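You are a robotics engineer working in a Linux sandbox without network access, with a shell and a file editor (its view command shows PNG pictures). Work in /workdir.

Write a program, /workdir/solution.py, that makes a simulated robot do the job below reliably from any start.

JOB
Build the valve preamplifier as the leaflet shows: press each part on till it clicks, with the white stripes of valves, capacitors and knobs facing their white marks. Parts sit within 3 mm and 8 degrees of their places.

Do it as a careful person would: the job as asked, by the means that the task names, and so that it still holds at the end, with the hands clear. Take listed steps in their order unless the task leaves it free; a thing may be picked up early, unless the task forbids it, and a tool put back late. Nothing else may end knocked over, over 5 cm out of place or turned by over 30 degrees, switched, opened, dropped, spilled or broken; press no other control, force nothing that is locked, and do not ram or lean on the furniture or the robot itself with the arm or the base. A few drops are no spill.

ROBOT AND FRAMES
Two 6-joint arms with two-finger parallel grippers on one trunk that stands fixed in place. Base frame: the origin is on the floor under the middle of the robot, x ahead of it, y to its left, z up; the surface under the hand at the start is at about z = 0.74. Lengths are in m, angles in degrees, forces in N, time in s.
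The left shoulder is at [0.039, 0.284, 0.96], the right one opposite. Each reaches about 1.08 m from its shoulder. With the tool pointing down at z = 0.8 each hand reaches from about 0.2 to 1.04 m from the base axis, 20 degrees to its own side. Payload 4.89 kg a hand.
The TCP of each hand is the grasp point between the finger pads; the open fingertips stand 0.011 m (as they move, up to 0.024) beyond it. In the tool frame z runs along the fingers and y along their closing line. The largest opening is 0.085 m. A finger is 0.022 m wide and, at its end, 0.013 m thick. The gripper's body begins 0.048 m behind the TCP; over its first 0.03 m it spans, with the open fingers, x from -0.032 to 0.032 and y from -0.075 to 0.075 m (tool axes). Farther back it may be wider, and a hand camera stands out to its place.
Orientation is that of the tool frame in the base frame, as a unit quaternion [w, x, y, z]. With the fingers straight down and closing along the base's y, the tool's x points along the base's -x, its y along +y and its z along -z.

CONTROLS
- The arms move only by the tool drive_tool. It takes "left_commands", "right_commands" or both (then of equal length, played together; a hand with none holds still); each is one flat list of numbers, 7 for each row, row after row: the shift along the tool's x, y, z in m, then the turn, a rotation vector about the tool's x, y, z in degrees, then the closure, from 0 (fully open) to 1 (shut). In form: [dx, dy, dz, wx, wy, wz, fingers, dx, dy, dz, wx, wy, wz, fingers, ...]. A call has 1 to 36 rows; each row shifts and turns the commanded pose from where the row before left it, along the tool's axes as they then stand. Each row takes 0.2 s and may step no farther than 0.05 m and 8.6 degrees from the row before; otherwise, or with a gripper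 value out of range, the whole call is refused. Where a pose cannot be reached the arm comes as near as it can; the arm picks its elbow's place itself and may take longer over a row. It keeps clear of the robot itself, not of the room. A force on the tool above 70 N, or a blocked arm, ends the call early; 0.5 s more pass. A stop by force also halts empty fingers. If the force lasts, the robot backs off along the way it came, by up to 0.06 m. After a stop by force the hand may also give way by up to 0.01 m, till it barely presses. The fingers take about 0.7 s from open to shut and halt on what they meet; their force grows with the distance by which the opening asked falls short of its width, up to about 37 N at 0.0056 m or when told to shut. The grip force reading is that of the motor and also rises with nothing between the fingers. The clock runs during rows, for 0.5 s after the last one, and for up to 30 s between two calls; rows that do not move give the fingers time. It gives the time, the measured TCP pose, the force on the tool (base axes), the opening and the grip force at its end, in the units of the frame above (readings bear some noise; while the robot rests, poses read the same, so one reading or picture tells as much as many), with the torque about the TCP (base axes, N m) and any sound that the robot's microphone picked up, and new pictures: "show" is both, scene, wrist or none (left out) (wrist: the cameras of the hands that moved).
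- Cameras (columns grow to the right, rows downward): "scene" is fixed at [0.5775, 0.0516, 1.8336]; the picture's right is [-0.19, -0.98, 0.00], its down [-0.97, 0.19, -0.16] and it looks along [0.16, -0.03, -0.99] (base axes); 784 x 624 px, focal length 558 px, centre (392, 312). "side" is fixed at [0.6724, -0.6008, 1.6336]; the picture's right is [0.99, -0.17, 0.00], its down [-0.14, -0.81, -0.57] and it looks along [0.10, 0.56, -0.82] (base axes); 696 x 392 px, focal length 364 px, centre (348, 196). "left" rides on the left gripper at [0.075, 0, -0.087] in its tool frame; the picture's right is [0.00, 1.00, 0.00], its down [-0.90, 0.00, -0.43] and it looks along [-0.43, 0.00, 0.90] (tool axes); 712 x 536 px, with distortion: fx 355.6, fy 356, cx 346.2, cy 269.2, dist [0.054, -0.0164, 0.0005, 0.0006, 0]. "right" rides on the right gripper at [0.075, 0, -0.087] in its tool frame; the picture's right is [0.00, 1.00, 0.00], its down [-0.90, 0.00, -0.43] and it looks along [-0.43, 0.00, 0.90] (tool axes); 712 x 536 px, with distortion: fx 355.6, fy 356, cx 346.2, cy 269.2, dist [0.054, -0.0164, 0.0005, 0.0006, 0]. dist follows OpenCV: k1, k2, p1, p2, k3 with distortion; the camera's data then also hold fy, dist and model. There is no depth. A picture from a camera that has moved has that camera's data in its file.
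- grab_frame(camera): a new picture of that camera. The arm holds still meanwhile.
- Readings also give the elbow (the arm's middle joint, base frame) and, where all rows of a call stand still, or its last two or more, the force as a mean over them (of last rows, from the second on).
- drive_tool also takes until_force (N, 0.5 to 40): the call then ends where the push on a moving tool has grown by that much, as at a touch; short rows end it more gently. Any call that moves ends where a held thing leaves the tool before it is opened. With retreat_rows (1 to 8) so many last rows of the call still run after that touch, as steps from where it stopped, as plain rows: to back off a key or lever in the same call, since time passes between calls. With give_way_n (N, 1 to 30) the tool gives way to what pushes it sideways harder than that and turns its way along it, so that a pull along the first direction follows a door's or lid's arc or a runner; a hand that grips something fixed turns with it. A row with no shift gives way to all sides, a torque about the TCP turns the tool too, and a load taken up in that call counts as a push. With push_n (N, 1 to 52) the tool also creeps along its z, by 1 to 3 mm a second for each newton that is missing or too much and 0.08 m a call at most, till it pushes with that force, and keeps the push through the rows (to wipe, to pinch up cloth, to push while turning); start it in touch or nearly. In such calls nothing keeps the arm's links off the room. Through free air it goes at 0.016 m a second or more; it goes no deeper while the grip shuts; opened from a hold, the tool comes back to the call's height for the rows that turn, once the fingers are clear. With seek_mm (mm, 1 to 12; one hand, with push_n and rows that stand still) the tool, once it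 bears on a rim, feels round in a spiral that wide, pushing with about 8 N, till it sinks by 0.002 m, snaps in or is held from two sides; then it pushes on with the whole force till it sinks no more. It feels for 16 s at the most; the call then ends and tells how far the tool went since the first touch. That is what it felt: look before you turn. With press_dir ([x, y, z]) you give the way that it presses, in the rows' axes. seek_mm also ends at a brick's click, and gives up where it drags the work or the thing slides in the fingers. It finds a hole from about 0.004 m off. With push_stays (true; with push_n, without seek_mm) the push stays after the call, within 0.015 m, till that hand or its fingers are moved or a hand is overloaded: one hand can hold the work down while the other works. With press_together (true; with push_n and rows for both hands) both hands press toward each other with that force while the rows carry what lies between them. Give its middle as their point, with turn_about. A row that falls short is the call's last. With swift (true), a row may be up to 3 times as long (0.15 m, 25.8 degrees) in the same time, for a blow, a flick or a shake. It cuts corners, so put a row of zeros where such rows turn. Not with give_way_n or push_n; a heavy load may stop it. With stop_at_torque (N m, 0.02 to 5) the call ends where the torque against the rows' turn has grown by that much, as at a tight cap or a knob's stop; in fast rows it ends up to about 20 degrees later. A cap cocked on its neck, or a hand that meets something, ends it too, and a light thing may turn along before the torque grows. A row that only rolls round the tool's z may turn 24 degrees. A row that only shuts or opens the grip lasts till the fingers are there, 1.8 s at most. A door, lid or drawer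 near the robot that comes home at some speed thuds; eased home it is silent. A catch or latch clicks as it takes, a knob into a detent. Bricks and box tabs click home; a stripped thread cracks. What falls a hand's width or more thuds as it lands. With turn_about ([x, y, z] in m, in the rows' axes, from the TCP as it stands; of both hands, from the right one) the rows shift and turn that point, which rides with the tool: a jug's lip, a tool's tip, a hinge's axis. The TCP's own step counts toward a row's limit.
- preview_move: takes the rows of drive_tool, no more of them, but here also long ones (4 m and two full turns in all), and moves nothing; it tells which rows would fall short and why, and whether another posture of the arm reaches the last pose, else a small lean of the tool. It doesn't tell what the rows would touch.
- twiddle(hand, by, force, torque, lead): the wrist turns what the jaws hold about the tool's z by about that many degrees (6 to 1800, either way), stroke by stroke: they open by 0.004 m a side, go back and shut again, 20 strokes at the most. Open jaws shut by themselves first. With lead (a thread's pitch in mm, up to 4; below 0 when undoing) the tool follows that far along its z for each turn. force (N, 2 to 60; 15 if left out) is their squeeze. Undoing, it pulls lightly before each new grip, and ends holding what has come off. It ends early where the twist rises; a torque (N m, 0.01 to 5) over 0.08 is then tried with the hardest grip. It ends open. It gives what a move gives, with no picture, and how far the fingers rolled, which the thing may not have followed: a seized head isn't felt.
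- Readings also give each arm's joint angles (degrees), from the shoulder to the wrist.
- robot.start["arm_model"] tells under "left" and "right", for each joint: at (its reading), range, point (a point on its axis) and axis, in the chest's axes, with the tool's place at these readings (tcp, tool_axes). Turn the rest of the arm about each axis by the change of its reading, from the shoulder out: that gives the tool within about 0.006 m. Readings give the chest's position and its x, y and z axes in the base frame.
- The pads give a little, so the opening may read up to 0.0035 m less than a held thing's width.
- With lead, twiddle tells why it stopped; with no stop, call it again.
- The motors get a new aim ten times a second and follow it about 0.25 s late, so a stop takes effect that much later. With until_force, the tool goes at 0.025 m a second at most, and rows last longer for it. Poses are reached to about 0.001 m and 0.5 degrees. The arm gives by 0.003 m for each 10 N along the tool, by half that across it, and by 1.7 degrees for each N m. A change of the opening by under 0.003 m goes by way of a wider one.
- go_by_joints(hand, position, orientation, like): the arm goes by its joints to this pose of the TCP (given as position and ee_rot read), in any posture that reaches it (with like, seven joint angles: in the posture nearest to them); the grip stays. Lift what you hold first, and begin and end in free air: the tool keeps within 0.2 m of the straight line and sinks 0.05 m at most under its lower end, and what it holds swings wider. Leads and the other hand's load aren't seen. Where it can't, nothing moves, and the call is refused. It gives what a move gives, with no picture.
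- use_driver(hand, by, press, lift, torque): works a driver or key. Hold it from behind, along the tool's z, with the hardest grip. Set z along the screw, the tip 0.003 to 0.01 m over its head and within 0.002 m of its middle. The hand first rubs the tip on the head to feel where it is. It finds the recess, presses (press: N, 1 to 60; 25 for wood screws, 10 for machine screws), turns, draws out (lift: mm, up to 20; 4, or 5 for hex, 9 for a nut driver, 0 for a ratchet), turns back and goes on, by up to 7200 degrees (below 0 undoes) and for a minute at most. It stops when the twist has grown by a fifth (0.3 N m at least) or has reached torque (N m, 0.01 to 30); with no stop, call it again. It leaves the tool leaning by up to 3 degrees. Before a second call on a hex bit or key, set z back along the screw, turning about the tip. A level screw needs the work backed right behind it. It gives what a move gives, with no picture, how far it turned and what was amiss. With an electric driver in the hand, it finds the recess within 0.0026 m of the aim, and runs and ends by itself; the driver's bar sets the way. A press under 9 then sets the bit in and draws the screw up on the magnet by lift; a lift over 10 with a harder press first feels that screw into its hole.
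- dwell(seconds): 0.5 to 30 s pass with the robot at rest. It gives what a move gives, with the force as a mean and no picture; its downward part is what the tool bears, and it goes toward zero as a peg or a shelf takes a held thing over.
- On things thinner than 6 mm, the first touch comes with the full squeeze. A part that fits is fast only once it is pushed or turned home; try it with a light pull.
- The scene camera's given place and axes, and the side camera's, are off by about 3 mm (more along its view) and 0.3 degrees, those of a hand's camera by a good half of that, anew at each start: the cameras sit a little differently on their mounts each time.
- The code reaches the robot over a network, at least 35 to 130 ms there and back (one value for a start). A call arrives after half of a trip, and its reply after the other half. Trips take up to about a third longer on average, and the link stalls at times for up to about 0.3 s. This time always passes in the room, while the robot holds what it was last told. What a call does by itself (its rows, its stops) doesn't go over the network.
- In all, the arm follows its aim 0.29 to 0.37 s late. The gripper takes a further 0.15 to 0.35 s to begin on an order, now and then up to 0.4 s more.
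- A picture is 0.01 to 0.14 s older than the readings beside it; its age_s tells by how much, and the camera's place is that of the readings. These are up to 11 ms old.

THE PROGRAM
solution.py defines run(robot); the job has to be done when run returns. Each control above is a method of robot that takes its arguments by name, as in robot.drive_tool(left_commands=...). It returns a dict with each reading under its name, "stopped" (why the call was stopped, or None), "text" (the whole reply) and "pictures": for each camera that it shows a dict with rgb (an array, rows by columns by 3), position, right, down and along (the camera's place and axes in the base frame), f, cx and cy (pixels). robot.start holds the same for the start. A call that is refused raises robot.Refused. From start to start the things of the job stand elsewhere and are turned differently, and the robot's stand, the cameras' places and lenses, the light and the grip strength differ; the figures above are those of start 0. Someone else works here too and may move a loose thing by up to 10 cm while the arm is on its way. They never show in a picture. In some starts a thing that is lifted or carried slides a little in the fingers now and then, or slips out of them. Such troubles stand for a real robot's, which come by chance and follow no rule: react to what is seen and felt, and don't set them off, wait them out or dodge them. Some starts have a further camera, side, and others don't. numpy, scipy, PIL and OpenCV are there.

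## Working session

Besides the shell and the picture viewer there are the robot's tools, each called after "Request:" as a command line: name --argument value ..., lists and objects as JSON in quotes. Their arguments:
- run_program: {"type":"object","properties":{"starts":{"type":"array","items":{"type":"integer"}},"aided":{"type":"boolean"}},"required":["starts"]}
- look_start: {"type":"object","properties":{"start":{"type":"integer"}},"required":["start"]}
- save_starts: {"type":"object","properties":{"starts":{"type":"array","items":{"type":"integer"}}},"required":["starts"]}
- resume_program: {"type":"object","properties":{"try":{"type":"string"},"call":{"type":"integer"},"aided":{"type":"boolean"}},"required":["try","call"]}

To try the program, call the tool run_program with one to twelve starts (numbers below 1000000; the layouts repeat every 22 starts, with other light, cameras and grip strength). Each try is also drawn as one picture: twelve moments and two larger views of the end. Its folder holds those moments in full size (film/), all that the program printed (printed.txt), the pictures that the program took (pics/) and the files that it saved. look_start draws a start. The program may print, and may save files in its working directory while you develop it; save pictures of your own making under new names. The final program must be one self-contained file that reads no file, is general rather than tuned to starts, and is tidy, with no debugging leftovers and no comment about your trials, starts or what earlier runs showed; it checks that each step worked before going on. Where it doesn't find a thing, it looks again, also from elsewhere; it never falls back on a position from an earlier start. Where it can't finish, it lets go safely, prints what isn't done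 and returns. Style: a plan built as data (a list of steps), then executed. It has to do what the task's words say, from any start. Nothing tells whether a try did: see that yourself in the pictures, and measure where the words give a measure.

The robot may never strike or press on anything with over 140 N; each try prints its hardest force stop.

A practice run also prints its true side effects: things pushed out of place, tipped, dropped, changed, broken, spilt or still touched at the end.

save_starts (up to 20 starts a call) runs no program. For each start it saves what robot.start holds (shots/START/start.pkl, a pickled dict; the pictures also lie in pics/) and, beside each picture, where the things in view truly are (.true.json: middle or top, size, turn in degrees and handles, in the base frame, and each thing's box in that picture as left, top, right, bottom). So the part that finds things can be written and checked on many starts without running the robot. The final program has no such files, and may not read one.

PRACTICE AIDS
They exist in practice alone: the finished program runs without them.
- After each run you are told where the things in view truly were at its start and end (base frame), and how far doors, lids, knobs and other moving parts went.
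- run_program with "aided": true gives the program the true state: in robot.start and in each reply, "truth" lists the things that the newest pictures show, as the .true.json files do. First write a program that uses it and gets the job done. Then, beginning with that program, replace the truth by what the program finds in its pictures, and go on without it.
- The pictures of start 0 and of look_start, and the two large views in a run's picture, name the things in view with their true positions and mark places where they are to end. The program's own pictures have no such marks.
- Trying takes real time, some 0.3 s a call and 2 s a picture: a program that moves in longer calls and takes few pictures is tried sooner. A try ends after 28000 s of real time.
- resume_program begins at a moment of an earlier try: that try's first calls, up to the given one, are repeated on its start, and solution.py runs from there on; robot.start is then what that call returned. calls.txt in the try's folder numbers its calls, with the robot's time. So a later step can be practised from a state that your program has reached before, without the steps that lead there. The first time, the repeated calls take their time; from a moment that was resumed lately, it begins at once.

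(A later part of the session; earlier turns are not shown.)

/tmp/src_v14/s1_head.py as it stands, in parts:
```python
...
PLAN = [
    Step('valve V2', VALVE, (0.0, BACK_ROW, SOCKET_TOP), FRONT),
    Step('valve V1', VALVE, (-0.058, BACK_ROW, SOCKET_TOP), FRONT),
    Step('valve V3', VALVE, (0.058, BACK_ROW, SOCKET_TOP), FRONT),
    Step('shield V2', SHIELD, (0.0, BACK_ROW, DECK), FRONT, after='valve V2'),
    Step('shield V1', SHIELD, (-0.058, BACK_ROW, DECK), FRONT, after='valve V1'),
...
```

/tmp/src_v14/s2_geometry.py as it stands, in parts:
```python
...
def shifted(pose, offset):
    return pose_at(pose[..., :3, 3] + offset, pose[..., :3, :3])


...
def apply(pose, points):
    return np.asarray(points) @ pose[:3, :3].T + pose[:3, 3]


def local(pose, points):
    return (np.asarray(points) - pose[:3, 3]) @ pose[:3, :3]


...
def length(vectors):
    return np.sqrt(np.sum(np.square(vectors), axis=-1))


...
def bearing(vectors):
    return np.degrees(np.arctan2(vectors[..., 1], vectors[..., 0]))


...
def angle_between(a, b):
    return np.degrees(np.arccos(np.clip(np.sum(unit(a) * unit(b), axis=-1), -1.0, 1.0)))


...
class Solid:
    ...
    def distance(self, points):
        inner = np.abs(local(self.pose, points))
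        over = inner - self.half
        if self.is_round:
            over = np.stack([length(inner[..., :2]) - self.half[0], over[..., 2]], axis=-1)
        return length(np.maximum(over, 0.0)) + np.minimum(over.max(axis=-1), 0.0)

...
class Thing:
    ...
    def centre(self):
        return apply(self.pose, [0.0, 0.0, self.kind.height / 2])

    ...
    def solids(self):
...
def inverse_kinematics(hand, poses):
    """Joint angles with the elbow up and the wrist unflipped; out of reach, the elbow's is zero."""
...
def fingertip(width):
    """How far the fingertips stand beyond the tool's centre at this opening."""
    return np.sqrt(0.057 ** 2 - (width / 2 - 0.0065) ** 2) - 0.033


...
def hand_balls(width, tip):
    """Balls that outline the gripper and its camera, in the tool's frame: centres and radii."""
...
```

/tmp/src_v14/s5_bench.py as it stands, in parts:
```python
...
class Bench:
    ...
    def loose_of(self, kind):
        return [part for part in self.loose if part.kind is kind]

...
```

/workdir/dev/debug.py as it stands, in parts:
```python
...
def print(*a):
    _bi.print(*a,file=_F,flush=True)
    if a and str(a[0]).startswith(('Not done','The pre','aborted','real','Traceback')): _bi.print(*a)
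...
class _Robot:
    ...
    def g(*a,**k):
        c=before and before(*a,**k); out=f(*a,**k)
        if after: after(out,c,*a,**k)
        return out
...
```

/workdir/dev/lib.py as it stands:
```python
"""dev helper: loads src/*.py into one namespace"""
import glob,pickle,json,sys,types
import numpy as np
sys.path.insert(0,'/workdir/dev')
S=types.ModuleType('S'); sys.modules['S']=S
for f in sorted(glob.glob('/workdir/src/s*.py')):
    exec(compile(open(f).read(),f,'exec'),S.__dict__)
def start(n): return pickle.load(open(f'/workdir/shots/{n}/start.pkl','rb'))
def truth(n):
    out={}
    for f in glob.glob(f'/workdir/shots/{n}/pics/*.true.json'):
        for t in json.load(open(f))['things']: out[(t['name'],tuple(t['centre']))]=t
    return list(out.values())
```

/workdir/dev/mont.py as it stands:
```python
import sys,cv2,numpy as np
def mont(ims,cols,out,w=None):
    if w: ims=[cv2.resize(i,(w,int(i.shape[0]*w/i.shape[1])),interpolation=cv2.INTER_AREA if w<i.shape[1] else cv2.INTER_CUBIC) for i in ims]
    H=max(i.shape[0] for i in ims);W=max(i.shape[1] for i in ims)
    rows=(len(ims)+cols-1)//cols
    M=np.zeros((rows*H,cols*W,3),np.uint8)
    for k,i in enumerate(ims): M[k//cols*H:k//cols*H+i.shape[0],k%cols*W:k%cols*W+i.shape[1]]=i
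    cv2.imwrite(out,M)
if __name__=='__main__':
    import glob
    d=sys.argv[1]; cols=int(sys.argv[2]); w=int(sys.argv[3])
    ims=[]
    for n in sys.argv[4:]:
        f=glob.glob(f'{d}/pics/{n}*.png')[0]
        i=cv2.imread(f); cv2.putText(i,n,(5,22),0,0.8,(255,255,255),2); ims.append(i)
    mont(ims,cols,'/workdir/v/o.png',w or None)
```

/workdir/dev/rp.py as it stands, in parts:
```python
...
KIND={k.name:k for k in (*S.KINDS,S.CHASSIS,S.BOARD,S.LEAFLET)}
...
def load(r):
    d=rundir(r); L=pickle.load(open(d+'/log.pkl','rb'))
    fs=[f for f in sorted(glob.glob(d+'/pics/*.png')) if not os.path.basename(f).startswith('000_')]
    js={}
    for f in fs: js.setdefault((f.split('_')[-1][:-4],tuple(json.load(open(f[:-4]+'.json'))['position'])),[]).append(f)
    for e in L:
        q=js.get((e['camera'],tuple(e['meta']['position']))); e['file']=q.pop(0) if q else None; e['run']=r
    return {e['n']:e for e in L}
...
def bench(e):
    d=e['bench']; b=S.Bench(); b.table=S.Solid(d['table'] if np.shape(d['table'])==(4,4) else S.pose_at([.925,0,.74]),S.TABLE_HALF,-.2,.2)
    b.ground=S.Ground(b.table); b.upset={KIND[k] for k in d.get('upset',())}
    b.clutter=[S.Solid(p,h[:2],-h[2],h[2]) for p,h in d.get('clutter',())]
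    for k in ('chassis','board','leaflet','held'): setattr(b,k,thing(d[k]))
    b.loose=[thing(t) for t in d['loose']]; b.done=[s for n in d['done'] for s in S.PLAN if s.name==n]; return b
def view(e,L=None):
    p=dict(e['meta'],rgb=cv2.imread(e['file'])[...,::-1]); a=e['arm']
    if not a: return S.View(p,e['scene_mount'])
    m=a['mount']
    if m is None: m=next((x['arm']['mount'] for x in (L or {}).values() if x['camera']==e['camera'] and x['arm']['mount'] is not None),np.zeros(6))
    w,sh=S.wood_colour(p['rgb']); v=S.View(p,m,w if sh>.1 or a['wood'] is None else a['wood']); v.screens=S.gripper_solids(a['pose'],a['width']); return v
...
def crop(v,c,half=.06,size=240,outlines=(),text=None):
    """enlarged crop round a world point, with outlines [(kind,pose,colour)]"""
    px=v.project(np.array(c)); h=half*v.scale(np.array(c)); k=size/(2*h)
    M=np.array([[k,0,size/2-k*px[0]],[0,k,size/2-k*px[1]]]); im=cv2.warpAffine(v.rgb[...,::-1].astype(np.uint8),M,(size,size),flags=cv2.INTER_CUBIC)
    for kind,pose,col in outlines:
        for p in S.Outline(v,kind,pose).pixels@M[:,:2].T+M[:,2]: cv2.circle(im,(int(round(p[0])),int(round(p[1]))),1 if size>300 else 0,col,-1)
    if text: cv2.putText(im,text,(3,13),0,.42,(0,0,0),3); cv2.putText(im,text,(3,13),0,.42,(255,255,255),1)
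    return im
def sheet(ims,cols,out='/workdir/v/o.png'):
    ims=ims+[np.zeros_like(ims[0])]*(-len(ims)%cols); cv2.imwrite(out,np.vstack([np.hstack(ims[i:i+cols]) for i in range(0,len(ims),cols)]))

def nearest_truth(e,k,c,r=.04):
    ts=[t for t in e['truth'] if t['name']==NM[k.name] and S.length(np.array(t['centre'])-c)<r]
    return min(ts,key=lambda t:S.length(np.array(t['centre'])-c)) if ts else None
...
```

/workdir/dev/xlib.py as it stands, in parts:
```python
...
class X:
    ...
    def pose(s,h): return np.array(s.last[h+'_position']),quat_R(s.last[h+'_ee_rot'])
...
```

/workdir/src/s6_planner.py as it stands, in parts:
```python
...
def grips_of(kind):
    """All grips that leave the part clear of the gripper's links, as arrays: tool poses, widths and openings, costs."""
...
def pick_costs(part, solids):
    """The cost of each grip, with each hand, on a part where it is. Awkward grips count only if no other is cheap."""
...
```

```bash
cd /workdir; dev/dv <<'E'
from rp import *
L=load((16,153)); k=KIND['yellow transformer']
ims=[]
for n,e in L.items():
    if 156<n<305 and e['camera']!='scene':
        b=bench(e); v=view(e,L); ps=b.loose_of(k)
        if not ps: continue
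        p=ps[0]; t=nearest_truth(e,k,p.centre,.06)
        if S.length(p.centre-v.eye)>.3: continue
        print(n,e['by'][1],p.centre.round(3),p.pose[:3,2].round(2),p.pose[:3,0].round(2),t and (t['centre'],t['yaw'],t['tilt']))
        if len(ims)<20 and (n<180 or n>250 or n%3==0): ims.append(crop(v,p.centre,.06,280,[(k,p.pose,(0,255,0))],str(n)))
sheet(ims,5)
E
```

```text
161 inspect [0.961 0.165 0.78 ] [0. 0. 1.] [1.   0.07 0.  ] ([0.967, 0.157, 0.768], -13.0, 90)
163 inspect [0.965 0.162 0.759] [0.23 0.97 0.  ] [ 0.  0. -1.] ([0.967, 0.157, 0.768], -13.0, 90)
165 approach [0.965 0.162 0.759] [0.23 0.97 0.  ] [ 0.  0. -1.] ([0.967, 0.157, 0.768], -13.0, 90)
172 inspect [0.964 0.162 0.759] [0.23 0.97 0.  ] [ 0.  0. -1.] ([0.968, 0.157, 0.768], -12.0, 90)
175 inspect [0.967 0.164 0.759] [0.23 0.97 0.  ] [ 0.  0. -1.] ([0.968, 0.157, 0.768], -12.0, 90)
177 inspect [0.964 0.163 0.759] [0.22 0.97 0.  ] [ 0.  0. -1.] ([0.968, 0.157, 0.768], -12.0, 90)
179 approach [0.965 0.163 0.759] [0.2  0.98 0.  ] [ 0.  0. -1.] ([0.968, 0.157, 0.768], -12.0, 90)
186 inspect [0.965 0.163 0.759] [0.23 0.97 0.  ] [ 0.  0. -1.] ([0.968, 0.157, 0.768], -12.0, 90)
188 inspect [0.964 0.156 0.759] [0.24 0.97 0.  ] [ 0.  0. -1.] ([0.968, 0.157, 0.768], -12.0, 90)
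190 inspect [0.972 0.161 0.759] [0.21 0.98 0.  ] [ 0.  0. -1.] ([0.968, 0.157, 0.768], -12.0, 90)
192 approach [0.97  0.16  0.759] [-0.02  1.    0.  ] [-0.  0. -1.] ([0.968, 0.157, 0.768], -12.0, 90)
194 inspect [0.965 0.165 0.759] [0.22 0.98 0.  ] [ 0.  0. -1.] ([0.968, 0.157, 0.768], -12.0, 90)
196 inspect [0.967 0.164 0.759] [0.23 0.97 0.  ] [ 0.  0. -1.] ([0.968, 0.157, 0.768], -12.0, 90)
198 inspect [0.971 0.165 0.759] [0.22 0.97 0.  ] [ 0.  0. -1.] ([0.968, 0.157, 0.768], -12.0, 90)
200 approach [0.97  0.163 0.759] [0.22 0.98 0.  ] [ 0.  0. -1.] ([0.968, 0.157, 0.768], -12.0, 90)
207 inspect [0.968 0.163 0.759] [0.22 0.97 0.  ] [ 0.  0. -1.] ([0.968, 0.157, 0.768], -12.0, 90)
209 inspect [0.967 0.155 0.759] [-0.  1.  0.] [-0.  0. -1.] ([0.968, 0.157, 0.768], -12.0, 90)
211 inspect [0.971 0.16  0.759] [0.2  0.98 0.  ] [ 0.  0. -1.] ([0.968, 0.157, 0.768], -12.0, 90)
213 inspect [0.972 0.169 0.759] [0.21 0.98 0.  ] [ 0.  0. -1.] ([0.968, 0.157, 0.768], -12.0, 90)
215 inspect [0.964 0.163 0.759] [0.21 0.98 0.  ] [ 0.  0. -1.] ([0.968, 0.157, 0.768], -12.0, 90)
217 inspect [0.965 0.162 0.759] [0.14 0.99 0.  ] [ 0.  0. -1.] ([0.968, 0.157, 0.768], -12.0, 90)
219 inspect [0.966 0.163 0.759] [0.2  0.98 0.  ] [ 0.  0. -1.] ([0.968, 0.157, 0.768], -12.0, 90)
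221 approach [0.967 0.162 0.759] [0.2  0.98 0.  ] [ 0.  0. -1.] ([0.968, 0.157, 0.768], -12.0, 90)
228 inspect [0.966 0.162 0.759] [0.21 0.98 0.  ] [ 0.  0. -1.] ([0.968, 0.157, 0.768], -11.0, 90)
231 inspect [0.969 0.164 0.759] [0.11 0.99 0.  ] [ 0.  0. -1.] ([0.968, 0.157, 0.768], -11.0, 90)
233 inspect [0.966 0.164 0.759] [0.2  0.98 0.  ] [ 0.  0. -1.] ([0.968, 0.157, 0.768], -11.0, 90)
235 approach [0.966 0.163 0.759] [0.19 0.98 0.  ] [ 0.  0. -1.] ([0.968, 0.157, 0.768], -11.0, 90)
242 inspect [0.967 0.165 0.759] [0.2  0.98 0.  ] [ 0.  0. -1.] ([0.968, 0.157, 0.768], -11.0, 90)
244 inspect [0.969 0.156 0.759] [-0.99  0.14  0.  ] [-0.  0. -1.] ([0.968, 0.157, 0.768], -11.0, 90)
246 inspect [0.969 0.159 0.759] [0.31 0.95 0.  ] [ 0.  0. -1.] ([0.968, 0.157, 0.768], -11.0, 90)
248 inspect [0.968 0.159 0.759] [-0.99  0.16  0.  ] [-0.  0. -1.] ([0.968, 0.157, 0.768], -11.0, 90)
250 inspect [0.969 0.158 0.759] [0.28 0.96 0.  ] [ 0.  0. -1.] ([0.968, 0.157, 0.768], -11.0, 90)
252 inspect [0.966 0.159 0.759] [0.32 0.95 0.  ] [ 0.  0. -1.] ([0.968, 0.157, 0.768], -11.0, 90)
254 inspect [0.969 0.16  0.759] [0.19 0.98 0.  ] [ 0.  0. -1.] ([0.968, 0.157, 0.768], -11.0, 90)
256 approach [0.969 0.162 0.759] [0.19 0.98 0.  ] [ 0.  0. -1.] ([0.968, 0.157, 0.768], -11.0, 90)
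259 _nd [0.969 0.162 0.759] [0.2  0.98 0.  ] [ 0.  0. -1.] ([0.968, 0.157, 0.768], -11.0, 90)
261 inspect [0.969 0.162 0.759] [0.2  0.98 0.  ] [ 0.  0. -1.] ([0.968, 0.157, 0.768], -11.0, 90)
263 approach [0.967 0.155 0.759] [-0.01  1.    0.  ] [-0.  0. -1.] ([0.968, 0.157, 0.768], -11.0, 90)
271 inspect [0.968 0.16  0.759] [-0.04  1.    0.  ] [-0.  0. -1.] ([0.969, 0.157, 0.767], -9.0, 90)
273 inspect [0.97  0.158 0.759] [0.16 0.99 0.  ] [ 0.  0. -1.] ([0.969, 0.157, 0.767], -9.0, 90)
275 inspect [0.966 0.153 0.78 ] [0. 0. 1.] [0.17 0.99 0.  ] ([0.969, 0.157, 0.767], -9.0, 90)
277 inspect [0.97  0.158 0.759] [0.17 0.99 0.  ] [ 0.  0. -1.] ([0.969, 0.157, 0.767], -9.0, 90)
279 approach [0.97  0.158 0.759] [0.17 0.99 0.  ] [ 0.  0. -1.] ([0.969, 0.157, 0.767], -9.0, 90)
288 inspect [0.968 0.161 0.759] [0.17 0.99 0.  ] [ 0.  0. -1.] ([0.986, 0.176, 0.759], -25.0, 90)
290 inspect [0.989 0.175 0.759] [0.44 0.9  0.  ] [ 0.  0. -1.] ([0.986, 0.176, 0.759], -25.0, 90)
304 approach [0.986 0.179 0.759] [0.45 0.89 0.  ] [ 0.  0. -1.] ([0.986, 0.176, 0.759], -25.0, 90)
```

View /workdir/v/o.png

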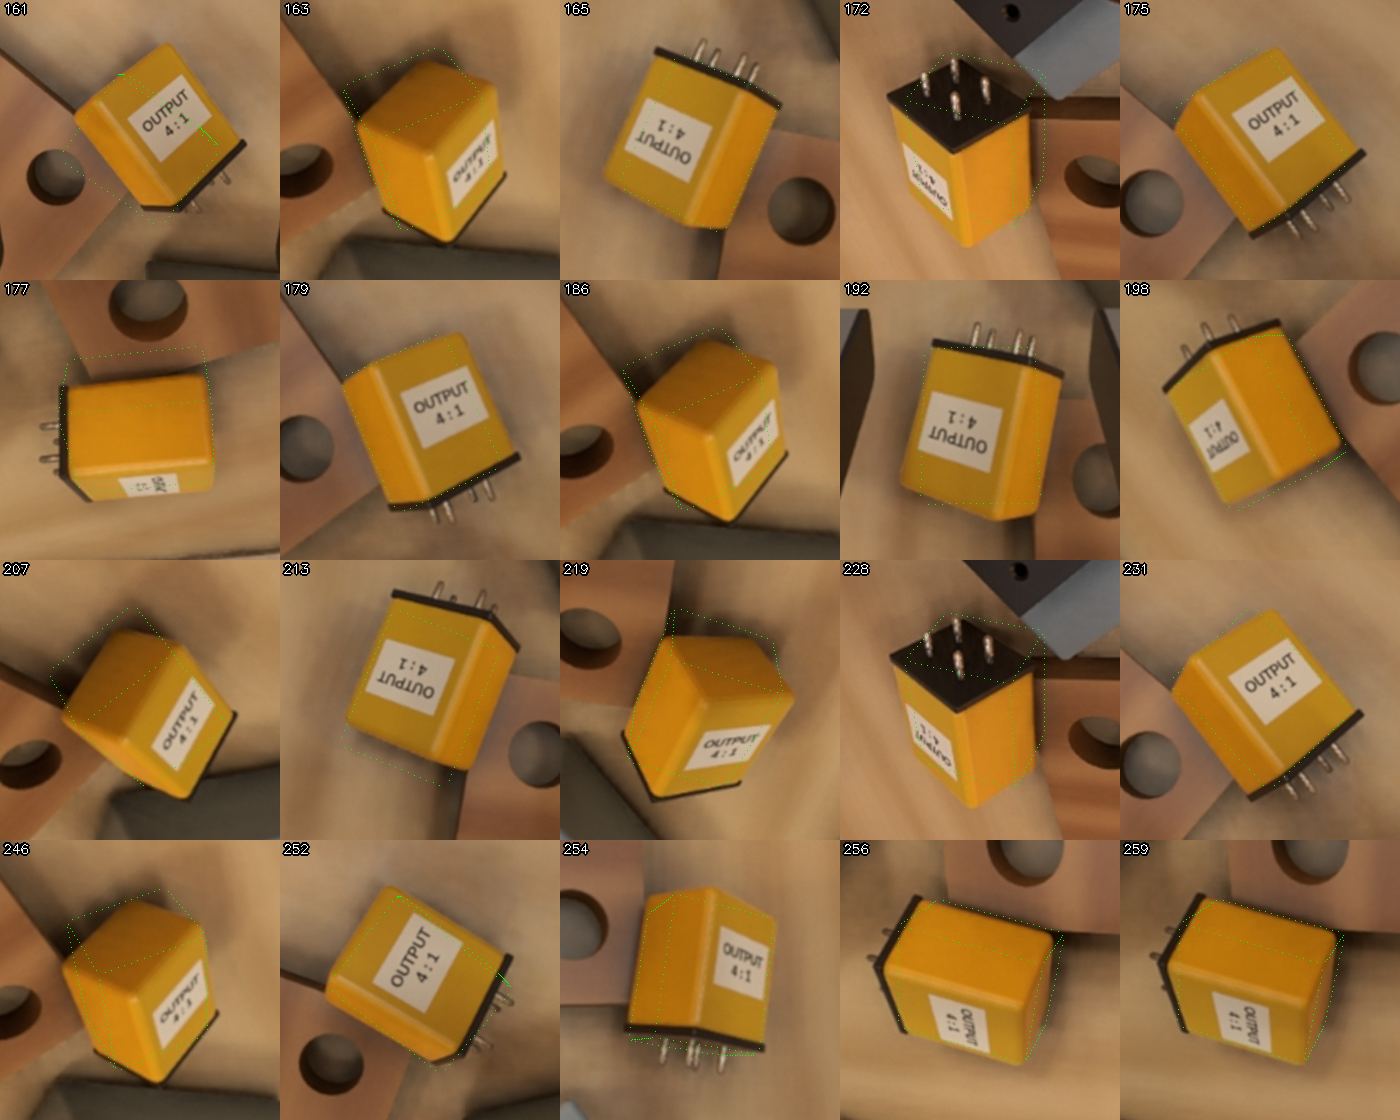

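```bash
cd /workdir; awk '($1>=177 && $1<=320) || /Setback/' runs/016_start152/log.txt | cut -c1-170 | head -50; grep -n "valve V2" -A4 runs/016_start152/log.txt | cut -c1-150 | head -14; dev/dv <<'E'
from rp import *
L=load((16,152)); k=KIND['capacitor']
ims=[]
for n,e in L.items():
    if 222<n<300 and e['camera']!='scene':
        b=bench(e); v=view(e,L); ps=[p for p in b.loose_of(k) if p.centre[1]>.38]
        if not ps: continue
        p=ps[0]; t=nearest_truth(e,k,p.centre,.06)
        if S.length(p.centre-v.eye)>.3: continue
        print(n,e['by'][1],p.centre.round(3),p.pose[:3,2].round(2),p.knows_top,t and (t['centre'],t['yaw'],t['tilt']))
        if len(ims)<10: ims.append(crop(v,p.centre,.09,280,[(k,p.pose,(0,255,0))],str(n)))
sheet(ims,5)
E
```

```text
177   493 transformer OUTPUT: yellow transformer[0.758, -0.355, 0.78] right tilt 30 h 44 w 37 seat cost 0.6
189   522    lowered 5.1 err[1.0, 0.0, -0.0] yaw180 tilt0/0
190   540     r push   F [-1.5, 1.5, 5.1] w 0.0385  [-0.0013, -0.0003, -0.0042]
192   542    draw out 0.0139 False [-1.   0.  -4.1]
192   542    seated [-0.3, 0.5, 1.1]
194   545 left capacitor: capacitor[0.687, -0.038, 0.753]L left tilt 45 h 38 w 26 to [0.737, 0.357, 0.756] cost 6.0
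206   577    lowered -1.6 err[0.0, -0.0, -1.0] yaw-59 tilt0/0
210   582 left capacitor: capacitor[0.738, 0.356, 0.777] left tilt 0 h 35 w 26 seat cost 0.2
221   608    lowered 10.6 err[-1.0, 0.0, 0.0] yaw1 tilt0/0
222   614     l push ok snap F [0.5, -0.9, 1.5] w 0.0268  [-0.0014, 0.0017, -0.0109]
222   614    seated [-1.5, 1.0, -0.0]
224   616 right capacitor: capacitor[0.686, 0.417, 0.753]L left tilt 45 h 38 w 26 to [0.738, 0.358, 0.756] cost 7.8
Setback: the fingers did not get down to the capacitor
228   626    state [('l', [0.701, 0.421, 0.775], [-12.0, 60.0, 54.0, 69.0, 89.0, 1.0], 0.0354)]
237   646 right capacitor: capacitor[0.686, 0.416, 0.753]L left tilt 45 h 38 w 26 to [0.738, 0.358, 0.756] cost 10.8
Setback: the fingers did not get down to the capacitor
241   669    state [('l', [0.702, 0.421, 0.777], [-12.0, 60.0, 53.0, 68.0, 89.0, 1.0], 0.0356)]
250   691 right capacitor: capacitor[0.686, 0.416, 0.753]L left tilt 45 h 38 w 26 to [0.738, 0.358, 0.756] cost 13.8
Setback: the fingers did not get down to the capacitor
254   711    state [('l', [0.702, 0.42, 0.776], [-12.0, 60.0, 53.0, 68.0, 89.0, 0.0], 0.0357)]
263   730 right capacitor: capacitor[0.686, 0.417, 0.753]L left tilt 45 h 38 w 26 to [0.736, 0.286, 0.756] cost 16.8
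Setback: the fingers did not get down to the capacitor
267   752    state [('l', [0.7, 0.42, 0.773], [-12.0, 60.0, 54.0, 69.0, 89.0, 0.0], 0.0346)]
276   774 right capacitor: capacitor[0.686, 0.416, 0.753]L left tilt 105 h 13 w 26 to [0.859, 0.565, 0.753]L cost 18.0
285   809    lowered 0.1 err[-1.0, -0.0, 0.0] yaw92 tilt90/90
293   826 right capacitor: capacitor[0.838, 0.565, 0.753]L left tilt 45 h 38 w 26 to [0.738, 0.358, 0.756] cost 6.1
303   850    lowered -0.7 err[0.0, -0.0, -1.0] yaw-33 tilt0/0
307   855 right capacitor: capacitor[0.739, 0.358, 0.777] left tilt 15 h 34 w 26 seat cost 0.2
317   879    lowered 8.8 err[-0.0, -0.0, 0.0] yaw0 tilt0/0
318   882     l push ok snap F [0.9, -0.6, 1.2] w 0.0267  [-0.0013, 0.0004, -0.0099]
318   882    seated [-0.8, 0.8, 0.0]
320   885 knob BASS: red knob[0.673, 0.046, 0.75] left tilt 0 h 32 w 26 seat cost 0.5
Setback: the fingers did not close on the red knob
5: 45   126 valve V2: capacitor[0.967, 0.175, 0.753]L left tilt 89 h 16 w 53 to [0.702, -0.05, 0.753]L cost 22.5
6- 56   172    lowered 0.2 err[1.0, 1.0, 0.0] yaw152 tilt90/91
7: 66   196 valve V2: yellow transformer[0.998, 0.044, 0.78] right tilt 45 h 57 w 37 to [0.758, -0.355, 0.751] cost 4.8
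8- 77   234    lowered -0.1 err[-0.0, -0.0, -0.0] yaw-180 tilt0/0
9: 79   238 valve V2: valve[0.893, 0.473, 0.786] left tilt 15 h 50 w 30 seat cost 0.4
10- 91   273    lowered 4.7 err[0.0, -0.0, 0.0] yaw1 tilt0/1
11- 92   281     l push ok snap F [-0.7, 1.0, -2.5] w 0.0282  [-0.0024, -0.0007, -0.0036]
12- 92   281    seated [-0.3, -0.4, 0.9]
13- 94   284 valve V1: valve[0.72, 0.485, 0.786] left tilt 15 h 50 w 30 seat cost 0.6
226 approach [0.686 0.417 0.753] [0.97 0.23 0.  ] True ([0.679, 0.416, 0.754], 104.0, 90)
233 inspect [0.686 0.417 0.753] [0.97 0.23 0.  ] False ([0.679, 0.416, 0.754], 104.0, 90)
235 inspect [0.687 0.417 0.753] [0.97 0.24 0.  ] True ([0.679, 0.416, 0.754], 104.0, 90)
237 inspect [0.686 0.417 0.753] [0.97 0.24 0.  ] True ([0.679, 0.416, 0.754], 104.0, 90)
239 approach [0.686 0.416 0.753] [0.97 0.24 0.  ] True ([0.679, 0.416, 0.754], 104.0, 90)
246 inspect [0.686 0.417 0.753] [0.97 0.23 0.  ] False ([0.679, 0.416, 0.754], 104.0, 90)
248 inspect [0.688 0.417 0.753] [0.97 0.24 0.  ] True ([0.679, 0.416, 0.754], 104.0, 90)
250 inspect [0.686 0.416 0.753] [0.97 0.24 0.  ] True ([0.679, 0.416, 0.754], 104.0, 90)
252 approach [0.686 0.416 0.753] [0.97 0.25 0.  ] True ([0.679, 0.416, 0.754], 104.0, 90)
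259 inspect [0.686 0.417 0.753] [0.97 0.24 0.  ] False ([0.679, 0.416, 0.754], 104.0, 90)
261 inspect [0.687 0.417 0.753] [0.97 0.24 0.  ] True ([0.679, 0.416, 0.754], 104.0, 90)
263 inspect [0.686 0.416 0.753] [0.97 0.23 0.  ] True ([0.679, 0.416, 0.754], 104.0, 90)
265 approach [0.686 0.417 0.753] [0.97 0.24 0.  ] True ([0.679, 0.416, 0.754], 104.0, 90)
272 inspect [0.686 0.417 0.753] [0.97 0.23 0.  ] False ([0.679, 0.416, 0.754], 104.0, 90)
274 inspect [0.686 0.417 0.753] [0.97 0.24 0.  ] True ([0.679, 0.416, 0.754], 104.0, 90)
276 inspect [0.686 0.416 0.753] [0.97 0.23 0.  ] True ([0.679, 0.416, 0.754], 104.0, 90)
278 approach [0.686 0.416 0.753] [0.97 0.26 0.  ] True ([0.679, 0.416, 0.754], 104.0, 90)
289 inspect [0.837 0.566 0.753] [-1.  0.  0.] True ([0.843, 0.566, 0.753], -90.0, 90)
291 inspect [0.838 0.565 0.753] [-1. -0.  0.] True ([0.843, 0.566, 0.753], -90.0, 90)
293 inspect [0.838 0.565 0.753] [-1.    0.01  0.  ] True ([0.843, 0.566, 0.753], -90.0, 90)
295 approach [0.838 0.565 0.753] [-1. -0.  0.] True ([0.843, 0.566, 0.753], -90.0, 90)
```

View /workdir/v/o.png

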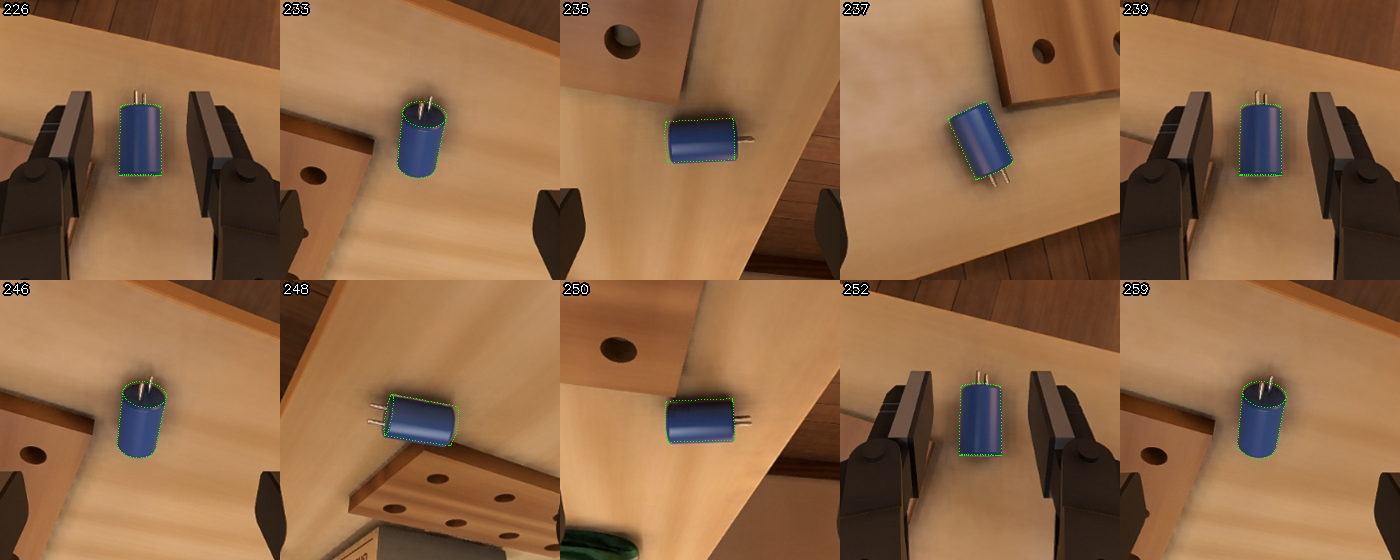

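```bash
cd /workdir; dev/dv <<'E'
from rp import *
L=load((16,152)); k=KIND['capacitor']
ims=[]
for n in (226,233,235,237,246,248):
    e=L[n]; b=bench(e); v=view(e,L); p=[p for p in b.loose_of(k) if p.centre[1]>.38][0]
    print(n,b.board.pose[:2,3].round(4),S.bearing(b.board.pose[:3,0]).round(1),round(b.board.seen_from,2),[(t['centre'],t['yaw']) for t in e['truth'] if 'board' in t['name']])
    ims.append(crop(v,p.centre,.10,400,[(k,p.pose,(0,255,0)),(S.BOARD,b.board.pose,(255,0,255))],str(n)))
sheet(ims,3)
e=L[226]; b=bench(e); p=[p for p in b.loose_of(k) if p.centre[1]>.38][0]
tool=e['arm']['pose'].copy(); print(tool.round(3))
for dz in np.arange(.08,.105,.004):
    t=S.shifted(tool,-dz*S.Z); c,r=S.hand_balls(.035,round(S.fingertip(.026),4)); c=S.apply(t,c)
    d=b.board.solids()[0].distance(c)-r; i=d.argmin(); print(round(t[2,3],3),round(d.min()*1000,1),S.local(t,c[i]).round(3),r[i])
E
grep -n -B1 -A3 '^ *228' runs/016_start152/calls.txt | cut -c1-300
```

```text
226 [0.8421 0.3191] -1.5 0.26 [([0.841, 0.32, 0.748], -92.0)]
233 [0.8421 0.3191] -1.5 0.26 [([0.841, 0.32, 0.748], -92.0)]
235 [0.8421 0.3191] -1.5 0.26 [([0.841, 0.32, 0.748], -92.0)]
237 [0.8421 0.3191] -1.5 0.26 [([0.841, 0.32, 0.748], -92.0)]
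246 [0.8421 0.3191] -1.5 0.26 [([0.841, 0.32, 0.748], -92.0)]
248 [0.8421 0.3191] -1.5 0.26 [([0.841, 0.32, 0.748], -92.0)]
[[-0.689 -0.235 -0.686  0.701]
 [-0.165  0.972 -0.167  0.422]
 [ 0.706 -0.002 -0.709  0.869]
 [ 0.     0.     0.     1.   ]]
0.789 12.5 [-0.011 -0.025  0.024] 0.0
0.785 10.1 [-0.011 -0.025  0.024] 0.0
0.781 8.5 [-0.008 -0.032  0.018] 0.0
0.777 5.2 [-0.008 -0.032  0.018] 0.0
0.773 3.9 [-0.008 -0.032  0.018] 0.0
0.769 1.2 [-0.008 -0.032  0.01 ] 0.0
0.765 -0.5 [-0.008 -0.032  0.01 ] 0.0
227-227 625.5 s drive_tool
228:228 626.4 s drive_tool
229-229 628.1 s drive_tool
230-230 631.2 s drive_tool
231-231 631.2 s grab_frame
```

View /workdir/v/o.png

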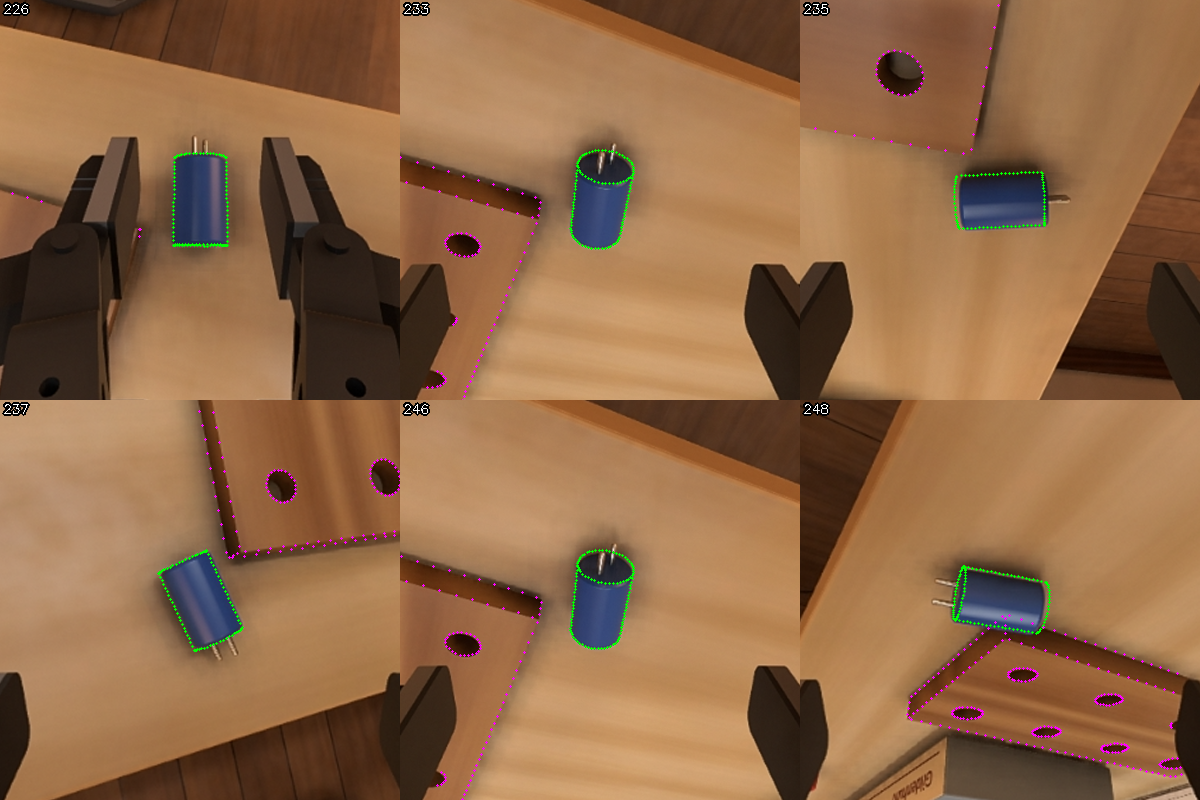

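```bash
cd /workdir; dev/dv <<'E'
import glob,re
tot=0; multi=0
for f in sorted(glob.glob('/workdir/runs/01[3-6]*/log.txt')):
    cur=[];leg=''
    def flush():
        global tot,multi
        if not leg or ' seat ' not in leg: return
        P=[l for l in cur if ' push ' in l]
        if any('seated' in l for l in cur): tot+=1
        snap=any('snap' in l or 'click' in l for l in cur)
        if len(P)>1 or (not snap and any('seated' in l for l in cur)):
            multi+=1
            print(f.split('/')[-2][:3],f.split('start')[1][:-8],re.sub(r'\[.*?\]L?','',leg.split(':',1)[1]).replace(' seat cost',' c').strip(),'' if snap else 'NOSNAP')
            s=''
            for l in cur:
                l=re.sub(r'^ *\d+ +\d+ +','',l.strip()); 
                if l.startswith(('chassis','seen','state')): continue
                l=re.sub(r'F \[(.*?), (.*?), (.*?)\] w \S+',r'F\1,\2,\3',l); l=re.sub(r'\[(-?0\.\d+), (-?0\.\d+), (-?0\.\d+)\]$',lambda m:'d%.0f,%.0f,%.1f'%tuple(1000*float(x) for x in m.groups()) if 'push' in l else m.group(0),l)
                l=re.sub(r'err\[.*, (.*?)\]',r'ez\1',l); l=re.sub(r'^[lr] +','',l); l=re.sub(' +',' ',l)
                s+=l[:70]+' | '
            print('     ',s[:520])
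    for l in open(f):
        if ' cost ' in l: flush(); leg=l; cur=[]
        else: cur.append(l)
    flush()
print(tot,multi)
E
```

```text
013 88 capacitor right tilt 15 h 34 w 26 c 0.2 
      lowered 9.4 ez0.0 yaw7 tilt0/0 | push ok F-0.7,-0.5,1.6 d1,-2,-3.6 | push ok snap F0.1,1.2,-0.3 d-1,2,-14.1 | seated [2.2, 0.7, -8.3] | 
013 89 capacitor right tilt 60 h 34 w 26 c 2.9 
      lowered 11.1 ez-0.0 yaw-163 tilt0/0 | push F3.3,-0.5,8.7 d-2,-6,-0.1 | lowered 10.7 notruth | push F-1.5,-2.7,6.4 d-5,3,0.0 | lowered 10.9 notruth | push F5.5,-5.5,7.3 d-3,-0,-1.4 | lowered 10.3 notruth | push F2.8,-1.8,8.0 d-1,-6,-0.4 | lowered 10.1 notruth | push F2.5,2.1,8.2 d6,-9,-0.3 | lowered 10.1 notruth | push F-2.5,-2.8,6.4 d-5,2,0.0 | Setback: right capacitor did not click | lowered 1.4 notruth | 
013 91 capacitor left tilt 15 h 34 w 26 c 0.1 
      lowered 10.5 ez0.0 yaw-12 tilt0/0 | push F-0.4,-2.5,7.1 d-5,3,0.0 | lowered 10.6 notruth | push F2.6,-0.8,7.5 d-2,-5,0.0 | lowered 10.7 notruth | push ok snap F-0.4,0.9,2.5 d2,1,-11.0 | seated [1.0, 0.8, -0.6] | 
013 98 capacitor left tilt 30 h 33 w 26 c 0.5 NOSNAP
      lowered 10.6 ez-0.0 yaw-1 tilt0/0 | push F-1.7,-3.3,8.7 d-5,2,-0.1 | lowered 10.6 notruth | push ok F-1.9,0.1,3.4 d-1,3,-1.3 | push F-6.0,4.2,9.1 d-2,-0,0.1 | push ok F-3.9,0.6,3.0 d-1,0,-2.1 | push F-2.4,6.4,10.1 d-2,-1,-0.2 | pull True [-1. 6.5 4.5] | seated [-0.6, 1.3, 5.6] | 
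015 132 yellow transformer right tilt 0 h 45 w 37 c 0.3 
      lowered 5.7 ez0.0 yaw-0 tilt0/1 | push ok F-0.5,-0.1,0.3 d-2,-2,-3.8 | push ok F1.8,0.0,1.3 d-0,0,-1.1 | push ok snap F2.8,0.3,-0.2 d0,1,-2.1 | seated [0.6, -0.6, -0.0] | 
015 137 yellow transformer left tilt 45 h 42 w 37 c 1.1 
      lowered 12.9 ez3.0 yaw180 tilt0/4 | push ok F-0.2,-0.9,0.6 d-0,3,-6.1 | push F5.6,1.9,5.9 d-3,-2,-0.9 | push ok snap F-2.8,-0.9,4.0 d3,-1,-7.0 | seated [-0.5, -1.8, 0.0] | 
015 140 yellow transformer right tilt 0 h 45 w 37 c 0.2 
      lowered 5.0 ez0.0 yaw180 tilt0/0 | push ok F-1.9,0.3,0.7 d2,2,-2.1 | push ok snap F-0.4,-1.5,1.8 d-2,-2,-3.7 | seated [-0.3, 0.2, 0.0] | 
016 138 valve left tilt 30 h 49 w 30 c 0.6 
      lowered 10.5 ez1.0 yaw6 tilt0/0 | push ok F-0.5,-0.3,0.8 d-4,-4,-5.4 | push F-2.8,-13.3,6.0 d2,2,-2.3 | push ok snap F0.3,0.6,2.5 d-0,1,-3.6 | seated [2.1, -1.3, 0.0] | 
016 145 capacitor left tilt 60 h 33 w 26 c 5.4 
      lowered 9.0 ez0.0 yaw-4 tilt0/0 | push ok F0.4,-0.2,0.7 d-2,5,-8.8 | push F0.0,0.9,7.5 d2,-1,-3.8 | push ok snap F-0.7,0.7,3.1 d1,-2,-10.7 | seated [7.7, -4.6, 0.0] | 
016 147 valve left tilt 15 h 50 w 30 c 0.5 
      lowered 9.8 ez0.0 yaw-1 tilt0/0 | push F2.6,11.6,7.3 d1,-4,-6.0 | draw out 0.0113 True [ 4.5 7.7 -10.7] | lowered 12.6 notruth | push ok snap F1.3,0.3,1.2 d-2,-2,-10.7 | seated [-0.4, -1.4, 1.4] | 
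016 148 valve right tilt 15 h 50 w 30 c 0.7 
      lowered 13.7 ez5.0 yaw-4 tilt0/0 | push ok F-0.7,-0.7,0.3 d1,3,-7.4 | push ok snap F0.0,0.0,2.5 d-3,-2,-2.3 | seated [-1.1, -0.4, 3.9] | 
016 148 yellow transformer right tilt 45 h 42 w 37 c 0.7 
      lowered 9.6 ez1.0 yaw-180 tilt0/3 | push ok F-2.5,0.5,0.3 d-2,-0,-2.9 | push ok snap F-3.4,1.8,1.8 d0,2,-5.8 | seated [-0.5, 3.7, 0.0] | 
016 152 yellow transformer right tilt 30 h 44 w 37 c 0.6 NOSNAP
      lowered 5.1 ez-0.0 yaw180 tilt0/0 | push F-1.5,1.5,5.1 d-1,-0,-4.2 | draw out 0.0139 False [-1. 0. -4.1] | seated [-0.3, 0.5, 1.1] | 
512 13
```

```bash
cd /workdir; awk '($1>=160 && $1<=262) || /Setback/' runs/016_start138/log.txt | cut -c1-170 | head -24;  awk '($1>=190 && $1<=225) || /Setback/' runs/016_start151/log.txt | cut -c1-170 | head; awk '($1>=216 && $1<=260)' runs/016_start147/log.txt | cut -c1-170 | head -14; dev/dv <<'E'
from rp import *
L=load((16,138)); k=KIND['yellow transformer']
ims=[]
for n,e in L.items():
    if n<200:
        b=bench(e); ps=b.loose_of(k)
        if not ps: continue
        p=ps[0]; t=nearest_truth(e,k,p.centre,.06)
        if n>120: print(n,e['by'][1],p.centre.round(3),p.pose[:3,2].round(2),round(S.bearing(p.pose[:3,0])),p.knows_top,t and (t['centre'],t['yaw'],t['tilt']))
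E
```

```text
160   429 transformer INPUT: green transformer[0.939, 0.38, 0.78] left tilt 30 h 44 w 37 seat cost 0.6
168   457    chassis [-0.4, 2.3] -0.25 n 23
170   463    lowered 10.5 err[-0.0, -1.0, -0.0] yaw0 tilt0/1
171   472     l push ok snap F [-0.1, 0.6, 1.7] w 0.0378  [0.0013, -0.0035, -0.0107]
171   472    seated [1.3, -3.6, 0.0]
Setback: no grip brings a yellow transformer to its seat
173   475    state [('l', [0.9, 0.088, 0.952], [5.0, 59.0, 34.0, 96.0, 61.0, -84.0], 0.0464)]
177   488 transformer OUTPUT: yellow transformer[1.0, -0.131, 0.78] right tilt 60 h 54 w 45 to [0.803, -0.265, 0.751] cost 6.6
192   522    lowered 0.1 err[0.0, 2.0, 0.0] yaw1 tilt0/1
194   526 transformer OUTPUT: yellow transformer[0.804, -0.264, 0.78] right tilt 15 h 44 w 37 seat cost 0.3
204   546    chassis [0.1, -2.1] 0.26 n 22
207   554    lowered 8.5 err[0.0, -0.0, -0.0] yaw0 tilt0/0
208   558     r push ok snap F [-0.7, -0.3, 1.1] w 0.0378  [-0.0002, -0.0001, -0.0074]
208   558    seated [-0.2, -0.5, 0.0]
210   561 left capacitor: capacitor[0.671, 0.11, 0.753]L left tilt 45 h 38 w 26 to [0.754, 0.257, 0.756] cost 6.0
225   598    lowered 1.7 err[0.0, -0.0, 1.0] yaw-2 tilt0/1
227   600 left capacitor: capacitor[0.755, 0.256, 0.777] left tilt 0 h 35 w 26 seat cost 0.0
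243   631    lowered 12.4 err[-0.0, 0.0, 2.0] yaw1 tilt0/1
244   635     l push ok snap F [-0.3, 0.4, 1.2] w 0.0265  [0.0018, -0.0016, -0.0109]
244   635    seated [0.6, -1.3, 1.3]
246   638 right capacitor: capacitor[0.72, 0.029, 0.753]L right tilt 90 h 5 w 26 to [0.782, -0.49, 0.753]L cost 13.7
260   681    lowered -0.0 err[-0.0, -0.0, 0.0] yaw-89 tilt90/90
Setback: the capacitor has left the fingers
190   552     r push ok snap F [-0.6, 0.6, 0.1] w 0.0378  [0.0002, 0.0013, -0.0054]
190   552    seated [0.7, -0.0, 0.0]
192   555 left capacitor: capacitor[0.753, 0.246, 0.753]L left tilt 60 h 34 w 26 to [0.721, 0.166, 0.756] cost 6.0
195   564   seen -capacitor[0.753, 0.246, 0.753]L
195   564 left capacitor: capacitor[0.706, -0.559, 0.753]L right tilt 45 h 38 w 26 to [0.72, 0.165, 0.756] cost 6.1
204   590   seen +capacitor[0.678, 0.238, 0.753]L
208   598    lowered 0.8 err[-0.0, 0.0, 1.0] yaw-6 tilt0/1
215   614 left capacitor: capacitor[0.721, 0.164, 0.777] right tilt 0 h 35 w 26 seat cost 0.1
Setback: the right arm was stopped on its way
216   562 transformer OUTPUT: yellow transformer[0.919, 0.285, 0.785] left tilt 30 h 44 w 37 seat cost 0.8
223   580     l   the held thing left the tool  F [-0.4, -0.8, -0.4] w 0.0
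223   580    state [('l', [0.919, 0.288, 0.899], [-8.0, 61.0, 36.0, 89.0, 61.0, 74.0], 0.0)]
226   585   seen +yellow transformer[0.908, 0.314, 0.796]
230   600 transformer OUTPUT: yellow transformer[0.919, 0.32, 0.779]L left tilt 30 h 59 w 37 seat cost 1.0
242   633    lowered 11.9 err[0.0, -1.0, 1.0] yaw-0 tilt0/1
243   639     l push ok snap F [0.3, 0.6, 1.1] w 0.0382  [-0.0009, -0.0017, -0.0111]
243   639    seated [-0.6, -2.1, 0.7]
245   642 left capacitor: capacitor[0.729, 0.438, 0.753]L left tilt 45 h 38 w 26 to [0.706, 0.357, 0.756] cost 6.0
256   684    lowered -1.2 err[-0.0, 0.0, -2.0] yaw-6 tilt0/0
258   687 left capacitor: capacitor[0.704, 0.358, 0.777] left tilt 0 h 35 w 26 seat cost 0.0
122 deliver [ 1.001 -0.132  0.78 ] [0. 0. 1.] 84 True ([1.0, -0.133, 0.774], 171.0, 0)
131 approach [ 1.001 -0.133  0.78 ] [0. 0. 1.] 84 True ([1.0, -0.133, 0.774], 171.0, 0)
137 deliver [ 1.001 -0.133  0.78 ] [0. 0. 1.] 84 True ([1.0, -0.133, 0.774], 171.0, 0)
146 approach [ 1.001 -0.133  0.78 ] [0. 0. 1.] 84 True ([1.0, -0.133, 0.774], 171.0, 0)
154 deliver [ 1.001 -0.133  0.78 ] [0. 0. 1.] 84 True ([1.0, -0.133, 0.774], 171.0, 0)
163 approach [ 1.001 -0.133  0.78 ] [0. 0. 1.] 84 True ([1.0, -0.133, 0.774], 171.0, 0)
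168 deliver [ 1.001 -0.133  0.78 ] [0. 0. 1.] 84 True ([1.0, -0.133, 0.774], 171.0, 0)
175 persist [ 1.001 -0.133  0.78 ] [0. 0. 1.] 84 False ([1.0, -0.133, 0.774], 171.0, 0)
177 inspect [ 1.001 -0.133  0.78 ] [0. 0. 1.] 84 False ([1.0, -0.133, 0.774], 171.0, 0)
179 approach [ 1.    -0.131  0.78 ] [0. 0. 1.] 82 True ([1.0, -0.133, 0.774], 171.0, 0)
196 approach [ 0.804 -0.264  0.78 ] [0. 0. 1.] 105 True ([0.804, -0.265, 0.774], -166.0, 0)
```

```bash
cd /workdir; dev/dv <<'E'
from rp import *
L=load((16,138)); k=KIND['yellow transformer']
for n in (146,163,168,175,177,179):
    b=bench(L[n]); p=b.loose_of(k)[0]; b.held=None
    if S.PLAN[6] not in b.done: b.done=S.PLAN[:7]
    b.loose=[q for q in b.loose if q.kind is not S.INPUT]
    c=S.pick_costs(p,b.solids(p)); o=np.argsort(c)[:5]; g=S.grips_of(k)
    print(n,p.pose[:3,3].round(4),S.bearing(p.pose[:3,0]).round(1),b.chassis.pose[:2,3].round(4),c[o].round(1),[(list(S.SIDES)[i//len(g[0])][0],round(S.angle_between(g[0][i%len(g[0])][:3,2],-S.Z)),round(1000*g[1][i%len(g[0])][0])) for i in o])
    i=o[0]; t=p.pose@g[0][i%len(g[0])]; print('    ',S.inverse_kinematics(list(S.SIDES)[i//len(g[0])],np.array([t,S.shifted(t,.1*S.Z)])).round())
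E
```

```text
146 [ 1.0011 -0.1326  0.751 ] 83.8 [ 0.8486 -0.0282] [inf inf inf inf inf] [('l', 165, 45), ('l', 150, 45), ('l', 135, 45), ('l', 120, 45), ('l', 105, 45)]
     [[ 20. 111.   0. 287.  75.  76.]
 [ 20. 106.   0. 282.  75.  76.]]
163 [ 1.0014 -0.1328  0.751 ] 83.8 [ 0.8497 -0.0306] [inf inf inf inf inf] [('l', 165, 45), ('l', 150, 45), ('l', 135, 45), ('l', 120, 45), ('l', 105, 45)]
     [[ 20. 111.   0. 287.  75.  76.]
 [ 20. 106.   0. 282.  75.  76.]]
168 [ 1.0014 -0.1328  0.751 ] 83.8 [ 0.8497 -0.0306] [inf inf inf inf inf] [('l', 165, 45), ('l', 150, 45), ('l', 135, 45), ('l', 120, 45), ('l', 105, 45)]
     [[ 20. 111.   0. 287.  75.  76.]
 [ 20. 106.   0. 282.  75.  76.]]
175 [ 1.0014 -0.1328  0.751 ] 83.8 [ 0.8492 -0.0283] [inf inf inf inf inf] [('l', 165, 45), ('l', 150, 45), ('l', 135, 45), ('l', 120, 45), ('l', 105, 45)]
     [[ 20. 111.   0. 287.  75.  76.]
 [ 20. 106.   0. 282.  75.  76.]]
177 [ 1.0014 -0.1328  0.751 ] 83.8 [ 0.8492 -0.0283] [inf inf inf inf inf] [('l', 165, 45), ('l', 150, 45), ('l', 135, 45), ('l', 120, 45), ('l', 105, 45)]
     [[ 20. 111.   0. 287.  75.  76.]
 [ 20. 106.   0. 282.  75.  76.]]
179 [ 1.0004 -0.1315  0.751 ] 81.6 [ 0.8492 -0.0283] [3.3 3.3 inf inf inf] [('r', 60, 45), ('r', 60, 45), ('r', 109, 58), ('r', 71, 58), ('r', 77, 58)]
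     [[ -4.  83.  21. 112.  30. -81.]
 [ -4.  76.  21. 105.  30. -81.]]
```

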